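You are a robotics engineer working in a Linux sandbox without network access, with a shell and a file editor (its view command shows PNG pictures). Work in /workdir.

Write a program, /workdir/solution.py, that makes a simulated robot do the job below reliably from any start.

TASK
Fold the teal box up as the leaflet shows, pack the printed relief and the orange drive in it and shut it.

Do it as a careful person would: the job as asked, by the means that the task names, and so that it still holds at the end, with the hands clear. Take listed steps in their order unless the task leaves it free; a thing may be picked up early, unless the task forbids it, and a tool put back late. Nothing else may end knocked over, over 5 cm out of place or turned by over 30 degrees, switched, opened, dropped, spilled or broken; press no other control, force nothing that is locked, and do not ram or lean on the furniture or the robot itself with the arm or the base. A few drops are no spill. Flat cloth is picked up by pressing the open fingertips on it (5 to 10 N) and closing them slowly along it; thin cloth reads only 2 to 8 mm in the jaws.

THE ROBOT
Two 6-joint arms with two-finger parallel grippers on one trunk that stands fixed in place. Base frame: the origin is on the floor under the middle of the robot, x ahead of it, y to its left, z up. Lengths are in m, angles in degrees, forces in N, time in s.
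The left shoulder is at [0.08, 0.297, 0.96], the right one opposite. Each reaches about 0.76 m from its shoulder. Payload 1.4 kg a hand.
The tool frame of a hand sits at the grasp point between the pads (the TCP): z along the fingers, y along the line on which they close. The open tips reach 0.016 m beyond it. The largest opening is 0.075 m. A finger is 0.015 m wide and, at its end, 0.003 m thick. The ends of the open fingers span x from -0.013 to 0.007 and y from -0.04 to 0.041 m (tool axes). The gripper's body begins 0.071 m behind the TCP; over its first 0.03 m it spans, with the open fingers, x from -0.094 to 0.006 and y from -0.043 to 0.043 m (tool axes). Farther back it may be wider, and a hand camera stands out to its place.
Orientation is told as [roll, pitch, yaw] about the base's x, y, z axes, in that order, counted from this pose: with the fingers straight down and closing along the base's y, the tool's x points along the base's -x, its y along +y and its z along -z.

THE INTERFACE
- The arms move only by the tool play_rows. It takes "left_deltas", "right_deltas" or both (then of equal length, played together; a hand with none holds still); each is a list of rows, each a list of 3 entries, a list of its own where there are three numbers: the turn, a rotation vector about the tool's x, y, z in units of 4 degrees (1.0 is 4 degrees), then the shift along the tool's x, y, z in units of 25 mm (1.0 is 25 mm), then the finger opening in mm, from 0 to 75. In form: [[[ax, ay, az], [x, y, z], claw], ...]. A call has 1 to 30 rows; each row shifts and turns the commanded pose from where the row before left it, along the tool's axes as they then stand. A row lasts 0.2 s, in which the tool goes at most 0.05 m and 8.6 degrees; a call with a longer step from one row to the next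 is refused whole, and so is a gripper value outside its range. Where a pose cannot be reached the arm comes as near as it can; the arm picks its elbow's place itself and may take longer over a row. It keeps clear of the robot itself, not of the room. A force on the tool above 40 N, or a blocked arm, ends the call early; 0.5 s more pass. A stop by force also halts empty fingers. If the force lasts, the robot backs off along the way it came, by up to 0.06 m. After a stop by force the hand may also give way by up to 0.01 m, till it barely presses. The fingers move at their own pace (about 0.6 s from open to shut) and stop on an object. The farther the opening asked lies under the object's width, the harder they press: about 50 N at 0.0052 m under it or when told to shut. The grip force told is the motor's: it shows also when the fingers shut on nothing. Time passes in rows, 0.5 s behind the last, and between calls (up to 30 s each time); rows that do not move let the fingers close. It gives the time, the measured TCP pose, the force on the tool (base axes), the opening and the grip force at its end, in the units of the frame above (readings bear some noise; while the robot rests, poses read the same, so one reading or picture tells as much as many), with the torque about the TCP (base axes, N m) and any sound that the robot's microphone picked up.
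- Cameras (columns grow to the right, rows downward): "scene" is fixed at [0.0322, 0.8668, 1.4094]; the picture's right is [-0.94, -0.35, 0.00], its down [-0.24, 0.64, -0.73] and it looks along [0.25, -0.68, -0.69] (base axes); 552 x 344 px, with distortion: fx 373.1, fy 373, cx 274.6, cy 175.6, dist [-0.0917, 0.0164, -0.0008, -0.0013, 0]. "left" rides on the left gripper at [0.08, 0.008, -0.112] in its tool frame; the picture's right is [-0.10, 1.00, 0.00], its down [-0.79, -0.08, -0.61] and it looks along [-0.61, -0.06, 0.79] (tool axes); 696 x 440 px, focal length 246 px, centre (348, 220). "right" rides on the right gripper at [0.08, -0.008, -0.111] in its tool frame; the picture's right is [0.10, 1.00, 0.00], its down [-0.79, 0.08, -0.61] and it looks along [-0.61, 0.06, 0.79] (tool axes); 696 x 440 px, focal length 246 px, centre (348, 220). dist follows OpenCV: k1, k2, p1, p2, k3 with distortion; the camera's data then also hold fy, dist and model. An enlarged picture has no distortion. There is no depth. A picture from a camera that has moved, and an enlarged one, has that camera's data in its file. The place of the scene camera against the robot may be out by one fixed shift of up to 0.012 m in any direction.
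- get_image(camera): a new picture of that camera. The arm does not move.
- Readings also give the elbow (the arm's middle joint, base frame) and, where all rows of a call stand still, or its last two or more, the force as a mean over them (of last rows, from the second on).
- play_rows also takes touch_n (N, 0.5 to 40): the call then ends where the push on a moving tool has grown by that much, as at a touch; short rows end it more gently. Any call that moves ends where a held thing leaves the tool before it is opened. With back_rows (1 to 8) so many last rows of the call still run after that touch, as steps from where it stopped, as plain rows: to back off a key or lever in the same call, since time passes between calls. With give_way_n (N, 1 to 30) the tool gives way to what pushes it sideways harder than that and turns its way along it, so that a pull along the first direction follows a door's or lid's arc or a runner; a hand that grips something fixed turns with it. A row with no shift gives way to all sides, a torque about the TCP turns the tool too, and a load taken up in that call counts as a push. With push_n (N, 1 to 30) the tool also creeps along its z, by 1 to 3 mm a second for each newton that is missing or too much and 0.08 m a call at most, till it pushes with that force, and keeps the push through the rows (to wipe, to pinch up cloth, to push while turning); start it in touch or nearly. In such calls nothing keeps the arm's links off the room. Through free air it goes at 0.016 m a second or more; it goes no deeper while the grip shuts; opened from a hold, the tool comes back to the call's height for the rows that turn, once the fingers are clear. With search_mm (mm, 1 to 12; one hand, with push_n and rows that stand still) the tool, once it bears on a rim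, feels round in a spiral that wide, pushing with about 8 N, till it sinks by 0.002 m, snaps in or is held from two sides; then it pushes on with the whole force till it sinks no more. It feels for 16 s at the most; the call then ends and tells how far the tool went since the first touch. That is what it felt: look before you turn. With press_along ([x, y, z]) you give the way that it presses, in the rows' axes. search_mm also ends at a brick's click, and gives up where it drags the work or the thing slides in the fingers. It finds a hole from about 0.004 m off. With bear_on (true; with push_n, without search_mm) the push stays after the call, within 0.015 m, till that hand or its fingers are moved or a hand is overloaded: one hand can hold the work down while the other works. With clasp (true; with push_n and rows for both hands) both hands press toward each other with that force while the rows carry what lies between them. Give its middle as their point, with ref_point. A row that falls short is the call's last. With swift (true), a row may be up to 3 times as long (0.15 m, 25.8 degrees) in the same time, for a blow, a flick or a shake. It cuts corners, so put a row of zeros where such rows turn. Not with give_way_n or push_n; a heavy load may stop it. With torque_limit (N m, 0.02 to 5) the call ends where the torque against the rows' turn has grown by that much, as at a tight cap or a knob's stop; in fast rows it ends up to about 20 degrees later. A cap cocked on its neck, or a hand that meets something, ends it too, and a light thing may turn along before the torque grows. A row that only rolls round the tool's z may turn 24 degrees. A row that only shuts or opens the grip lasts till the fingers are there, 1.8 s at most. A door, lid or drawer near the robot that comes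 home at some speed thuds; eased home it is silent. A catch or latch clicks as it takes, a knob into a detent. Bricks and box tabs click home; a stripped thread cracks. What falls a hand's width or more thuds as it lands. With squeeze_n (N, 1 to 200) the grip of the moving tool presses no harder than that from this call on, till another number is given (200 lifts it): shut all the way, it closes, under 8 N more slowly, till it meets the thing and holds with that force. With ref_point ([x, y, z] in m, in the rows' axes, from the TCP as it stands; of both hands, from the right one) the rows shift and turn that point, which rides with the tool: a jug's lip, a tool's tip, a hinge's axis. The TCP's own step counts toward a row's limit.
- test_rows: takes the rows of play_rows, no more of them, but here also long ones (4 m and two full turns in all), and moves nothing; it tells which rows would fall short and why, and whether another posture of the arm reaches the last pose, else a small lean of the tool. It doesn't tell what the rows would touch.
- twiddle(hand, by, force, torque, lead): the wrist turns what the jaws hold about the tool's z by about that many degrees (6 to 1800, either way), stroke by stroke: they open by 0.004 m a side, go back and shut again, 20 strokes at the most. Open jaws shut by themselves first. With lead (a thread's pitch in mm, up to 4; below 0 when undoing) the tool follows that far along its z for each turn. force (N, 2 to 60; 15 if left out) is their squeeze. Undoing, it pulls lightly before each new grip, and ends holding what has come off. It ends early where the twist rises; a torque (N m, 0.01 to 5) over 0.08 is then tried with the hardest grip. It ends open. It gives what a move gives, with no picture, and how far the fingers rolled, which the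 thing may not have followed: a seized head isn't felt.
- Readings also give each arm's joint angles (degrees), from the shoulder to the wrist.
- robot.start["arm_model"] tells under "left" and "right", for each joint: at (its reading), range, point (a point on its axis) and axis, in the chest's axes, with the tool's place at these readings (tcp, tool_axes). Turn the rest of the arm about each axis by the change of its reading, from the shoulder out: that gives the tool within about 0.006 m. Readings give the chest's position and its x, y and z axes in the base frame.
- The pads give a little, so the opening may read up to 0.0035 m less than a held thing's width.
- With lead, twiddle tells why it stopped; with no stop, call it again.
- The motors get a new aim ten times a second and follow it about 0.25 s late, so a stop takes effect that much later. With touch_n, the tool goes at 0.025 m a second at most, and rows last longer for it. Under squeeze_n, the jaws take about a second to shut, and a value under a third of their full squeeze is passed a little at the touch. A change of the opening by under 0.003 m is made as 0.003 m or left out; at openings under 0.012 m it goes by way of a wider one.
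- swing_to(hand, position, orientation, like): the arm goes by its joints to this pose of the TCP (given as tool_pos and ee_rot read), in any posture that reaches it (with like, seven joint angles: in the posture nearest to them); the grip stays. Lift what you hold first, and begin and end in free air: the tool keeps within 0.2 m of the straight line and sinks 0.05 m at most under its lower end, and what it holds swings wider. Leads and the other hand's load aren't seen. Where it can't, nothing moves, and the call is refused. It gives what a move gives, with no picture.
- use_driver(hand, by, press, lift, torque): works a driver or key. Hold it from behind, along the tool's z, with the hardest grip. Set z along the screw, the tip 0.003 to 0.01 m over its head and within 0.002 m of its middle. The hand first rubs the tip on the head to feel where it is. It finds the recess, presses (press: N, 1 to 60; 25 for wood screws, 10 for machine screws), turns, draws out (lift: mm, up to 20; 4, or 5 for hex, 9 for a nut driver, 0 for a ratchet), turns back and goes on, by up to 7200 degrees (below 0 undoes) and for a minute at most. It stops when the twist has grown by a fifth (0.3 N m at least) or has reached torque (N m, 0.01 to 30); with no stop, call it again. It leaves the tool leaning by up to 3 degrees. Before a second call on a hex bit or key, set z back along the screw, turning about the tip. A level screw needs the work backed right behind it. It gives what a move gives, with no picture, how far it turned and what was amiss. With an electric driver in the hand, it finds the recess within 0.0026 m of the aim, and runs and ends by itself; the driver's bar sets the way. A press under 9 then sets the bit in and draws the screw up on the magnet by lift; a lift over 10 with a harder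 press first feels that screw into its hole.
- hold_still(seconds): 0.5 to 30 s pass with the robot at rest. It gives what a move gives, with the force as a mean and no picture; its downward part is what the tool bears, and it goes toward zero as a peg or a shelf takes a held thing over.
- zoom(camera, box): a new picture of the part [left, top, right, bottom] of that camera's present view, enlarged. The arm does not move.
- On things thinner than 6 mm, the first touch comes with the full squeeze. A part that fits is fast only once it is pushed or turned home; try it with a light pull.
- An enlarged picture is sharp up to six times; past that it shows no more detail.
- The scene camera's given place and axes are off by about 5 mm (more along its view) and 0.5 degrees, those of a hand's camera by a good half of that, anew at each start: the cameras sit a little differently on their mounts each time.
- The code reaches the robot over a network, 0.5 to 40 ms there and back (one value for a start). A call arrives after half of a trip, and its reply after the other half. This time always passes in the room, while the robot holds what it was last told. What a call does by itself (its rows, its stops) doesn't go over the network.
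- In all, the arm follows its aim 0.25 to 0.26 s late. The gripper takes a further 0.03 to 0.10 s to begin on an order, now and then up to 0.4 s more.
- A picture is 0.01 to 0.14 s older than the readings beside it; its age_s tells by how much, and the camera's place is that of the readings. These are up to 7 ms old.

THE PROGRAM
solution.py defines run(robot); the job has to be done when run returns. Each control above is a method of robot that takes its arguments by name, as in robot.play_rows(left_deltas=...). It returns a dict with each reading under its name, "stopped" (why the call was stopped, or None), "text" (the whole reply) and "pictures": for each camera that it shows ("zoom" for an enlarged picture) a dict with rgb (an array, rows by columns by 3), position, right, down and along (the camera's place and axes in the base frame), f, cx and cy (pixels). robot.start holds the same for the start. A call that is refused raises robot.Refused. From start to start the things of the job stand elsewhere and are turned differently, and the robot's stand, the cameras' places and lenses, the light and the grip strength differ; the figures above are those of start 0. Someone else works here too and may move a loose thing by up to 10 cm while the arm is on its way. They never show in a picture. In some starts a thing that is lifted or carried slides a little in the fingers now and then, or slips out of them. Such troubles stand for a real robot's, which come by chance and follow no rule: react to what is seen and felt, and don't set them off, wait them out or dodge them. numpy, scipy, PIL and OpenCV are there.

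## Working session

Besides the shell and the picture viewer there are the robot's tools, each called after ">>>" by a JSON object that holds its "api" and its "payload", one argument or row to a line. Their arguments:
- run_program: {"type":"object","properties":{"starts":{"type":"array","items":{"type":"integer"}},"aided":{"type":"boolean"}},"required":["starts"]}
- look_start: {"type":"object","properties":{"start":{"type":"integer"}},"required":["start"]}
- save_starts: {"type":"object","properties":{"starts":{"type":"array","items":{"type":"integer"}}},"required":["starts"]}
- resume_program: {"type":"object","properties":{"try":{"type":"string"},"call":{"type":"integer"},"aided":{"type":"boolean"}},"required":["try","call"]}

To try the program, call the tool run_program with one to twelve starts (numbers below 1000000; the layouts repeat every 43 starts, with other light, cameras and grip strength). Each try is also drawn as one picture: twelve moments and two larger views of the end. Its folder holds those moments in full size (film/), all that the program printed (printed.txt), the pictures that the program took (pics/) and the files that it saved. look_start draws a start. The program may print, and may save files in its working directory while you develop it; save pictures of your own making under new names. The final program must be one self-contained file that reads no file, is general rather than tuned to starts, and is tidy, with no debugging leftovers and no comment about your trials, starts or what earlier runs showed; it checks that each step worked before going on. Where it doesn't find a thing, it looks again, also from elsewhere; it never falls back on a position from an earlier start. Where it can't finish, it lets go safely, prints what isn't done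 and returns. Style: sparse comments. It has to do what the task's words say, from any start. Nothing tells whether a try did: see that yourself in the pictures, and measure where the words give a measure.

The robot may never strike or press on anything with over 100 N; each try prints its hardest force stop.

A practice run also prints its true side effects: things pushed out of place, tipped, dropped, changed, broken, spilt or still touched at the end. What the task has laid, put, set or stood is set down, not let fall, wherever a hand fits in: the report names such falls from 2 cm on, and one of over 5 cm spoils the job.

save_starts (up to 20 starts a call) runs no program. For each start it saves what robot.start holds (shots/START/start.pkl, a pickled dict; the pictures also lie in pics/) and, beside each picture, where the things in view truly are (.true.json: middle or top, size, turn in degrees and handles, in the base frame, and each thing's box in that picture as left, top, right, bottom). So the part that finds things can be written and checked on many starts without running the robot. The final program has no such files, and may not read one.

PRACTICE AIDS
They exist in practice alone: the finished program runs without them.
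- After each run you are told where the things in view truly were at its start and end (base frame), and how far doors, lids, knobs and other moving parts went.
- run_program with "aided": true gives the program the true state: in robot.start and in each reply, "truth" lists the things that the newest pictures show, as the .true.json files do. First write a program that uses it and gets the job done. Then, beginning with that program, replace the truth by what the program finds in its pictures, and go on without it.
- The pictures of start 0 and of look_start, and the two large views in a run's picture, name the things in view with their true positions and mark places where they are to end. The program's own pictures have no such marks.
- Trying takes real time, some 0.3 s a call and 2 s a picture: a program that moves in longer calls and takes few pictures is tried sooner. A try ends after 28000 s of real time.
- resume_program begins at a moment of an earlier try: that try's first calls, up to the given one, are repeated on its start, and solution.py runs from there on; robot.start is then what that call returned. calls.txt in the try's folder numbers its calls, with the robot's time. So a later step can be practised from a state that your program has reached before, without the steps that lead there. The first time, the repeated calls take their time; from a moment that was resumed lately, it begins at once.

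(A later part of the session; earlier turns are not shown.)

```bash
cd /workdir; wc -l src/*.py; ls runs/123_start35 runs/123_start37 | head -30
```

```text
  104 src/a_geom.py
  278 src/b_vision.py
  118 src/b_world.py
  275 src/c_arm.py
  145 src/d_eyes.py
  232 src/e_things.py
  112 src/f_stage.py
  240 src/g_fold.py
  146 src/h_front.py
  163 src/i_lid.py
  155 src/j_job.py
 1968 total
runs/123_start35:
calls.txt
film
film.png
pics
printed.txt
solution.py

runs/123_start37:
calls.txt
film
film.png
pics
printed.txt
solution.py
```

```bash
cd /workdir; cat src/c_arm.py src/d_eyes.py
```

```text
from b_world import *


class Stopped(Trouble):
    pass


def aim(T, gap=None, force=(0, 0, 0), off=0):
    """A waypoint for the fingertips' middle, with a force to exert `off` along the closing line."""
    force = np.asarray(force, float)
    return T, gap, np.r_[force, np.cross(off * T[:3, 1], force)]


def moved(M, point):
    T, gap, wrench = point if isinstance(point, tuple) else aim(point)
    return M @ T, gap, (wrench.reshape(2, 3) @ M[:3, :3].T).ravel()


class Arm:
    """Kinematics of one soft arm. Forces are exerted by commanding the joints' spring deflection."""
    JOINTS = [0, 1, 3, 4, 5, 6]
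    STIFF = np.radians([80e3, 80e3, 80e3, 10e3, 10e3, 10e3])
    SAG = np.array([0, 65, 80, 280, 350, 0]) * 1e-6
    PLAY = np.array([0.14, 0.02, 0.02, 0.04, 0.07, 0.08])
    LAG = np.array([0.13, 0.35, 0.3, 0.22, 0.2, 0.22])
    MASS = np.array([1.3, 0.9, 0.45, 0.35, 0.7])
    STRETCH = 103
    TIP = pose([0, 0, 16])
    FINGER = np.array([(0, -6, 3), (27, -31, 6.5), (47, -49, 16), (60, -90, 27), (75, -90, 27)])

    def __init__(self, start, hand):
        model = start['arm_model'][hand]
        chest = pose(1000 * np.array(start['chest position']), np.array(start['chest axes']).T)
        self.hand, self.side = hand, 1 if hand == 'left' else -1
        self.zero, self.range = np.array(model['at'])[self.JOINTS], np.array(model['range'], float)[self.JOINTS].T
        self.pivots = apply(chest, 1000 * np.array(model['point'])[self.JOINTS])
        self.axes = np.array([unit(chest[:3, :3] @ model['axis'][j]) for j in self.JOINTS])
        tool = Rotation.from_matrix(chest[:3, :3] @ np.array(model['tool_axes']).T).as_matrix()
        self.home = pose(apply(chest, 1000 * np.array(model['tcp'])), tool)
        self.error, self.base, self.fix = np.zeros(12), np.eye(4), np.eye(4)
        self.q, self.way, self.caution = self.zero.copy(), np.zeros(6), 0
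        self.read(start)
        self.mount = inv(self.chain(self.q)[0]) @ Picture(start['pictures'][hand]).T
        self.gap = min(self.opening, 75)
        self.adopt()

    @property
    def limits(self):
        """The joints' ends as they read: a joint that reads low meets its end early."""
        error = 1.15 * self.error[:6]
        return self.range + [np.maximum(1 - error, 0), np.minimum(-1 - error, 0)]

    def chain(self, q):
        R, t, pivots, axes = np.eye(3), np.zeros(3), [], []
        for p, axis, angle in zip(self.pivots, self.axes, q - self.zero):
            pivots.append(R @ p + t)
            axes.append(R @ axis)
            turn = rot(axis, angle)
            t, R = t + R @ (p - turn @ p), R @ turn
        return pose(t, R) @ self.home, np.array(pivots), np.array(axes)

    def inverse(self, T, q, bounds=(-180, 180), weight=3.5):
        """weight: how many mm of miss a degree of miss counts for."""
        for _ in range(50):
            F, P, A = self.chain(q)
            miss = np.r_[T[:3, 3] - F[:3, 3], weight * rotvec(T[:3, :3] @ F[:3, :3].T)]
            if norm(miss) < 0.01:
                break
            J = np.vstack([np.radians(np.cross(A, F[:3, 3] - P)).T, weight * A.T])
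            for _ in range(2):
                d = np.linalg.solve(J.T @ J + 0.003 * np.eye(6), J.T @ miss)
                J[:, (q <= bounds[0]) & (d < 0) | (q >= bounds[1]) & (d > 0)] = 0
            last, q = q, np.clip(q + d * min(1, 23 / (np.abs(d).max() + 1e-9)), *bounds)
            if np.abs(q - last).max() < 1e-3:
                break
        return q, norm(miss)

    def read(self, reply):
        T = pose(1000 * np.array(reply[self.hand + '_tool_pos']), rpy(*reply[self.hand + '_ee_rot']))
        q = self.inverse(T, np.array(reply[self.hand + '_joint angles'])[self.JOINTS])[0]
        self.way, self.q = np.clip(self.way + (q - self.q) / 0.2, -1, 1), q
        self.opening = 1000 * reply[self.hand + '_finger_gap']

    def adopt(self):
        """Takes the measured posture as the commanded one."""
        self.sent, self.meant = self.q.copy(), self.q.copy()
        self.wrench, self.trim, self.stretch = np.zeros(6), np.zeros(6), self.STRETCH
        self.goal = self.tip(self.meant)

    def weight(self, q):
        T, P, A = self.chain(q)
        centres = np.vstack([(P[1:5] + P[2:6]) / 2, P[5] + 40 * T[:3, 2]])
        moment = np.cumsum((centres * self.MASS[:, None])[::-1], 0)[::-1]
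        lever = moment - np.cumsum(self.MASS[::-1])[::-1, None] * P[1:]
        return np.r_[0, (np.cross(lever, -9.81 * Z) * A[1:]).sum(1)]

    def bent(self):
        """The present posture with the links' give and the joints' play."""
        d = self.sent - self.q
        load = self.STIFF * np.sign(d) * np.maximum(np.abs(d) - self.LAG, 0)
        return self.q + self.SAG * (self.weight(self.q) - load) - self.PLAY * self.way

    def tip(self, q=None):
        q = self.bent() if q is None else q + self.SAG * self.weight(q)
        return self.fix @ self.base @ self.chain(q + self.error[:6])[0] @ self.TIP

    def eye(self, q=None, error=None):
        q, error = self.bent() if q is None else q, self.error if error is None else error
        return self.base @ self.chain(q + error[:6])[0] @ self.mount @ shift(error[6:])

    def shape(self, gap):
        """Corners of the hand's convex parts, from the fingertips' middle."""
        rings = [[corners((x, 6), (s * gap / 2, s * (gap / 2 + thick)), (-h,)) for h, x, thick in self.FINGER] for s in (1, -1)]
        return [np.vstack(pair) for r in rings for pair in zip(r, r[1:])] + [corners((-94, 0), (-47, 47), (-125, -78))]

    def clearance(self, T, gap, P):
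        """How far the hand and its camera stay from these points."""
        Q = apply(inv(T), P)
        x, y, h = Q[:, 0], np.abs(Q[:, 1]) - gap / 2, -Q[:, 2]
        back, thick = [np.interp(h, self.FINGER[:, 0], self.FINGER[:, k]) for k in (1, 2)]
        fingers = np.max([-h, 0.75 * (back - x), x - 6, -y, y - thick], 0)
        return min(fingers.min(), norm(Q - [80, 0, -128], axis=1).min() - 26)

    def joints(self, T, near, weight=3.5):
        offset = self.error[:6] + self.SAG * self.weight(near)
        bounds = self.limits + offset + [[1, 1, 16, 1, 1, 1], [-1] * 6]
        q, miss = self.inverse(inv(self.fix @ self.base) @ T @ inv(self.TIP), near + offset, bounds, weight)
        return q - self.error[:6] - self.SAG * self.weight(q), miss

    def bearing(self, p):
        return atan2(*(p - self.pivots[0])[1::-1])

    def bias(self, q, wrench):
        F, P, A = self.chain(q + self.error[:6])
        J = np.cross(A, (F @ self.TIP)[:3, 3] - P)
        bias = (J @ wrench[:3] + A @ wrench[3:]) * (1 / self.STIFF + self.SAG)
        return bias * min(1, self.stretch / (norm(np.radians(bias) @ J) + 1e-9))

    def leeway(self, q):
        """How far the camera and the wrist stay from the robot's shelf, the arm's foot and the trunk."""
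        F, P, _ = self.chain(q)
        x, y, z = apply(F, self.mount[:3, 3])
        shelf, foot = np.hypot(max(x - 162, 0), max(z - 852, 0)), np.hypot(x - 70, y - self.pivots[0, 1])
        return min(shelf - 25, foot - 98, P[3:, 0].min() - 229) - self.caution

    def posture(self, T, wrench=np.zeros(6)):
        """Joint angles for a pose, and their margin to the limits and the trunk (below zero if out of reach)."""
        turn = self.zero[0] + self.axes[0, 2] * (self.bearing(T[:3, 3]) - self.bearing(self.home[:3, 3]))
        for roll in (0, -85, 85):
            q, miss = self.joints(T, np.array([turn, 55, 80, 35, 90, roll]))
            if miss < 0.1:
                sent = q + self.bias(q, wrench)
                return q, min(*(sent - self.limits[0]), *(self.limits[1] - sent), q[2] - 28, self.leeway(q), self.leeway(sent))
        return q, -miss

    def margin(self, *points):
        return min(self.posture(*(p[::2] if isinstance(p, tuple) else (p,)))[1] for p in points)

    def command(self, T, gap, wrench):
        """Joint command for a waypoint, with a lead against the joints' friction. At a limit, the tilt yields."""
        q, miss = self.joints(T, self.meant)
        if miss > 0.1:
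            q, miss = self.joints(T, self.meant, 0.4)
        if miss > 8:
            raise Stopped('the %s hand cannot reach there' % self.hand)
        if np.abs(q - self.meant).max() > 1e-3:
            self.trim = (self.LAG + self.PLAY) * np.tanh((q - self.meant) / 0.15)
        self.meant, self.goal, self.gap, self.wrench = q, T, gap, wrench
        sent, bias = q + self.trim, self.bias(q, wrench)
        share = next((k for k in (1, 0.9, 0.8, 0.7, 0.6) if self.leeway(sent + k * bias) > min(self.leeway(sent) - 1, 0)), 0.5)
        return np.r_[np.clip(sent + share * bias, *self.limits), gap]

    def step(self, q0, q1):
        return unshift(inv(self.chain(q0[:6])[0]) @ self.chain(q1[:6])[0])

    def miss(self):
        return (self.tip() - self.goal)[:3, 3]


class Mover:
    """Plays waypoints on the robot and keeps the arms' state."""

    def __init__(self, robot):
        self.robot = robot
        self.left, self.right = self.arms = Arm(robot.start, 'left'), Arm(robot.start, 'right')
        self.clicks, self.held, self.setbacks = 0, None, 0

    def other(self, arm):
        return self.right if arm is self.left else self.left

    def call(self, name, **arguments):
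        try:
            reply = getattr(self.robot, name)(**arguments)
        except self.robot.Refused as refusal:
            raise Stopped('a call was refused: %s' % refusal)
        if 'left_tool_pos' in reply:
            for arm in self.arms:
                arm.read(reply)
        self.clicks += str(reply.get('heard')).count('click')
        return reply

    def hold(self, seconds):
        self.call('hold_still', seconds=seconds)

    def send(self, arm, plan, **options):
        """Plays joint commands, cut into rows that keep within the limits of a row."""
        way = [np.r_[arm.sent, plan[0][6]]]
        for command in plan:
            s = arm.step(way[-1], command)
            way += list(np.linspace(way[-1], command, int(max(norm(s[:3]) / 46, norm(s[3:]) / 8)) + 2)[1:])
        steps = [(arm.step(a, b), float(np.clip(b[6], 0, 75))) for a, b in zip(way, way[1:31])]
        rows = [[(s[3:] / 4).tolist(), (s[:3] / 25).tolist(), gap] for s, gap in steps]
        reply = self.call('play_rows', **{arm.hand + '_deltas': rows}, **options)
        arm.sent, rest = way[len(rows)][:6], way[len(rows) + 1:]
        stop = reply.get('stopped') or ('out of reach' if 'out of reach' in reply.get('text', '') else '')
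        row = re.search(r'row (\d+).*left the tool', stop)
        if row and not self.held:
            # Card that slips out from between the pads ends the call too, and takes the other hand's push away.
            other, rest = self.other(arm), way[min(int(row[1]) + 1, len(way) - 1):]
            push, arm.sent, other.sent = np.linspace(other.q, other.sent, 4)[1:], arm.q.copy(), other.q.copy()
            if other.wrench.any():
                self.send(other, [np.r_[q, other.gap] for q in push])
        elif stop:
            if stop == 'out of reach':
                arm.caution = min(arm.caution + 4, 12)
            for halted in self.arms if reply.get('stopped') else [arm]:
                halted.adopt()
            raise Stopped('a move was cut short: %s' % stop)
        if rest:
            self.send(arm, rest, **options)

    def go(self, arm, *way, pace=35, **options):
        """Moves along straight lines through the waypoints, at most `pace` mm a row."""
        plan = []
        for point in way:
            T, gap, wrench = point if isinstance(point, tuple) else aim(point)
            T0, gap0, wrench0 = arm.goal, arm.gap, arm.wrench
            gap = gap0 if gap is None else gap
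            d = unshift(inv(T0) @ T)
            n = int(max(norm(d[:3]) / pace, norm(d[3:]) / 7, norm((wrench - wrench0)[:3]) / 5) - 1e-6) + 1
            for t in np.arange(1, n + 1) / n:
                plan.append(arm.command(mix(T0, T, t), gap0 + t * (gap - gap0), wrench0 + t * (wrench - wrench0)))
        self.send(arm, plan, **options)

    def route(self, arm, T):
        """Poses on the way to T by the joints, never lower than the lower end."""
        q0, q1 = arm.meant, arm.posture(T)[0]
        fine = [arm.tip(q) for q in np.linspace(q0, q1, int(np.abs(q1 - q0).max() / 1.5) + 2)]
        floor, way = min(fine[0][2, 3], T[2, 3]), [fine[0]]
        for P, after in zip(fine[1:], fine[2:]):
            d = unshift(inv(way[-1]) @ after)
            if norm(d[:3]) > 38 or norm(d[3:]) > 6.9:
                way.append(raised(P, max(floor - P[2, 3], 0)))
        return way[1:] + [T]

    def travel(self, arm, point, gap=None):
        T, gap = point[:2] if isinstance(point, tuple) else (point, gap)
        self.go(arm, *[aim(P, gap) for P in self.route(arm, T)], pace=44)
        self.resync(arm)

    def resync(self, arm):
        """In free air: mends the record of the command where a stop has changed it."""
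        if np.abs(arm.q + arm.LAG * arm.way - arm.sent).max() > 1.3:
            goal, gap = arm.goal, arm.gap
            arm.adopt()
            arm.sent = arm.q + arm.LAG * arm.way
            self.go(arm, aim(goal, gap))

    def settle(self, arm, within=1.5):
        """In free air: trims the command until the tips are where they should be."""
        self.resync(arm)
        for _ in range(2):
            if norm(arm.miss()) > within:
                arm.trim = np.clip(arm.trim + 0.8 * (arm.meant - arm.q + arm.PLAY * arm.way), -1.1, 1.1)
                self.send(arm, [np.r_[np.clip(arm.meant + arm.trim, *arm.limits), arm.gap]])
from c_arm import *


class Watcher(Mover):
    """Keeps the box's place and hinge angles up to date from the hand cameras."""

    def __init__(self, robot):
        super().__init__(robot)
        self.box, self.angles, self.ground, self.views = None, {}, None, []

    def picture(self, arm, data=None):
        if not data:
            self.hold(0.5)
            data = self.call('get_image', camera=arm.hand)['pictures'][arm.hand]
        pic = Picture(data)
        for part in arm.shape(arm.opening):
            pic.hide(inv(arm.TIP) @ arm.mount, part)
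        if self.ground is None:
            self.views.append((pic, arm, arm.bent()))
        else:
            # Beyond the table's edge, grey is the floor and not a part of the robot.
            pixels = np.dstack(np.indices(pic.shown.shape)[::-1])
            pic.clear[(pic.lift(arm.eye(), pixels, TABLE)[..., 0] < self.ground.edge + 10) & (pic.shown > 0)] = 1
        return pic

    def look(self, arm, options=({},), span=15):
        """options: (hinge, low, high), or a list of possible angles for the hinges that may have moved far."""
        if len(options) == 3:
            options = [{options[0]: a} for a in np.arange(options[1], options[2] + 1, 3)]
        fits = []
        for span in (span, 40, 120):
            pic = self.picture(arm)
            fit = CARD.track(pic, inv(self.box) @ arm.eye(), self.angles, options, span)
            if fit['count'] >= 35 and fit['share'] >= (0.45 if fit['count'] > 90 else 0.55):
                fits.append(fit)
                if fit['share'] > 0.66 or 'inner' in self.angles:
                    break
        if not fits:
            raise Trouble('the box is not where it was expected')
        fit = max(fits, key=lambda fit: fit['share'])
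        seen = arm.eye() @ inv(fit['T'])
        self.box = planar(*flat(seen))
        arm.fix = self.box @ inv(seen)
        arm.goal = arm.tip(arm.meant)
        self.angles = {k: a if 'ear' in k else max(a, 0) for k, a in fit['angles'].items()}
        return fit

    def facing(self, arm, p, lean=0, turn=0, roll=0):
        """A pose with the fingers down at p, leaning away from the arm's foot."""
        return pose(p, rot(Z, arm.bearing(p)) @ rpy(roll, -lean, 0) @ rot(Z, turn))

    def overlook(self, span):
        self.travel(self.left, self.facing(self.left, apply(self.box, [0, 60, 130])), 75)
        return self.look(self.left, span=span)

    def park(self, arm):
        self.travel(arm, self.facing(arm, np.array([290, 430 * arm.side, TABLE + 190])), 75)

    def sight(self, arm, yaws, pic=None):
        """Finds the box anywhere in this hand's picture."""
        pic = pic or self.picture(arm)
        guesses = [inv(B) @ arm.eye() for B in CARD.search(pic, arm.eye(), yaws, self.angles)]
        if self.ground:
            fits, least = [CARD.track(pic, T, self.angles, span=60) for T in guesses], 0.6
        else:
            fits, least = [CARD.refine(pic, T, {}, {}, (16, 12, 9, 6, 4, 3, 2, 2), (40, 40, 30, 5, 5, 8)) for T in guesses], 0.7
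        return max((f for f in fits if f['count'] > 70 and f['share'] > least), key=lambda f: f['count'], default=None)

    def find_box(self, pic=None):
        arm = self.left
        yaws, spots = np.arange(-180, 180, 4), [(420, 220), (330, 30), (340, 360), (340, 190)]
        fit = self.sight(arm, yaws, pic)
        while not fit:
            if not spots:
                raise Trouble('the box is not to be seen')
            self.travel(arm, pose([*spots.pop(), TABLE + 260], rpy(0, -8, 0)), 75)
            fit = self.sight(arm, yaws)
        self.box = planar(*flat(arm.eye() @ inv(fit['T'])))
        return [(arm.bent(), fit)]

    def calibrate(self, arm, views):
        """Finds the arm's joint and camera errors from views of the flat blank."""
        spots = apply(self.box, [[0, v, 0] for v in range(-60, 200, 20)])
        spot = spots[norm(spots[:, :2] - [380, 170 * arm.side], axis=1).argmin()]
        foot, known = arm.pivots[0] * [1, 1, 0], self.box
        out = unit(spot * [1, 1, 0] - foot)
        for back, height, lean, turn, roll in ((50, 150, 8, 0, 0), (120, 160, 5, 55, 0), (80, 105, 20, 20, -25),
                                               (80, 105, 20, -20, 25), (120, 125, 12, -55, 0)):
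            for r in np.arange(min((spot - foot) @ out - back, 370 / max(out[0], 0.8)), 150, -10):
                T = self.facing(arm, foot + r * out + (TABLE + height) * Z, lean, turn, roll)
                if arm.margin(T) > 6:
                    self.travel(arm, T, 75)
                    fit = self.sight(arm, flat(self.box)[2] + np.arange(-12, 13, 3))
                    if fit:
                        views.append((arm.bent(), fit))
                        known = self.adjust(arm, views, known)
                    break
        if len(views) < 3:
            raise Trouble('the %s hand cannot see the box' % arm.hand)
        if arm is self.left:
            self.box = planar(*flat(known))
        arm.base = self.box @ inv(known)
        arm.goal = arm.tip(arm.meant)

    def adjust(self, arm, views, box):
        """Fits the arm's errors and the box's place, as this arm would read it, to the views."""
        spread = np.array([1, 1, 1, 2.5, 2.5, 2.5, 2, 2, 3, 0.25, 0.25, 0.25, 99, 99, 3, 0.4, 0.4, 99])
        level = planar(*flat(box))
        roots = [np.linalg.cholesky(fit['H'] + 1e-6 * np.eye(6)).T / np.sqrt(fit['count']) / 0.2 for _, fit in views]

        def residuals(x):
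            into = inv(level @ shift(x[12:]))
            misfit = [root @ unshift(into @ arm.eye(q, x[:12]) @ inv(fit['T'])) for root, (q, fit) in zip(roots, views)]
            return np.r_[np.ravel(misfit), x / spread]

        x = least_squares(residuals, np.r_[arm.error, np.zeros(6)], loss='soft_l1', f_scale=3).x
        arm.error = x[:12]
        arm.goal = arm.tip(arm.meant)
        return level @ shift(x[12:])

    def angle(self, *names):
        return sum(self.angles.get(name, 0) for name in names)


class Crease:
    """Hand poses in the plane across a crease: s runs outward from it, z up from the table."""

    def __init__(self, job, arm, at, way, flip, lean=0, room=56):
        self.job, self.arm, self.origin, self.way = job, arm, np.r_[at, 0.0], np.r_[way, 0.0]
        self.flip, self.lean, self.room, self.lead = flip, lean, room, np.zeros(2)

    def tips(self, s, z, roll, gap, force=(0, 0), outer=False, shut=None):
        """Puts the inner (or outer) fingertip at s, z; a positive roll lifts the outer one."""
        across = self.way * cos(roll) + Z * sin(roll)
        R = frame(self.way * sin(roll) - Z * cos(roll), self.flip * np.cross(Z, self.way)) @ rot(Y, -self.lean)
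        half = -gap / 2 if outer else gap / 2
        T = self.job.box @ pose(self.origin + s * self.way + z * Z + half * across, R)
        push = self.job.box[:3, :3] @ (force[0] * self.way + force[1] * Z)
        return aim(T, gap if shut is None else shut, push, -half * np.sign(R[:, 1] @ across))

    def where(self):
        """Measured (s, z) of the inner and the outer fingertip."""
        T = inv(self.job.box) @ self.arm.tip()
        half = T[:3, 1] * np.sign(T[:3, 1] @ self.way) * self.arm.opening / 2
        return (T[:3, 3] - self.origin + [-half, half]) @ np.c_[self.way, Z]
```

>>> {"api": "save_starts", "payload": {
  "starts": [32,33,34,35,36,37,38,39,40,41,42]
}}

```text
shots/32: start.pkl, pics/000_scene.true.json, pics/000_right.true.json, pics/000_left.true.json
shots/33: start.pkl, pics/000_scene.true.json, pics/000_right.true.json, pics/000_left.true.json
shots/34: start.pkl, pics/000_scene.true.json, pics/000_right.true.json, pics/000_left.true.json
shots/35: start.pkl, pics/000_scene.true.json, pics/000_right.true.json, pics/000_left.true.json
shots/36: start.pkl, pics/000_scene.true.json, pics/000_right.true.json, pics/000_left.true.json
shots/37: start.pkl, pics/000_scene.true.json, pics/000_right.true.json, pics/000_left.true.json
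shots/38: start.pkl, pics/000_scene.true.json, pics/000_right.true.json, pics/000_left.true.json
shots/39: start.pkl, pics/000_scene.true.json, pics/000_right.true.json, pics/000_left.true.json
shots/40: start.pkl, pics/000_scene.true.json, pics/000_right.true.json, pics/000_left.true.json
shots/41: start.pkl, pics/000_scene.true.json, pics/000_right.true.json, pics/000_left.true.json
shots/42: start.pkl, pics/000_scene.true.json, pics/000_right.true.json, pics/000_left.true.json
```

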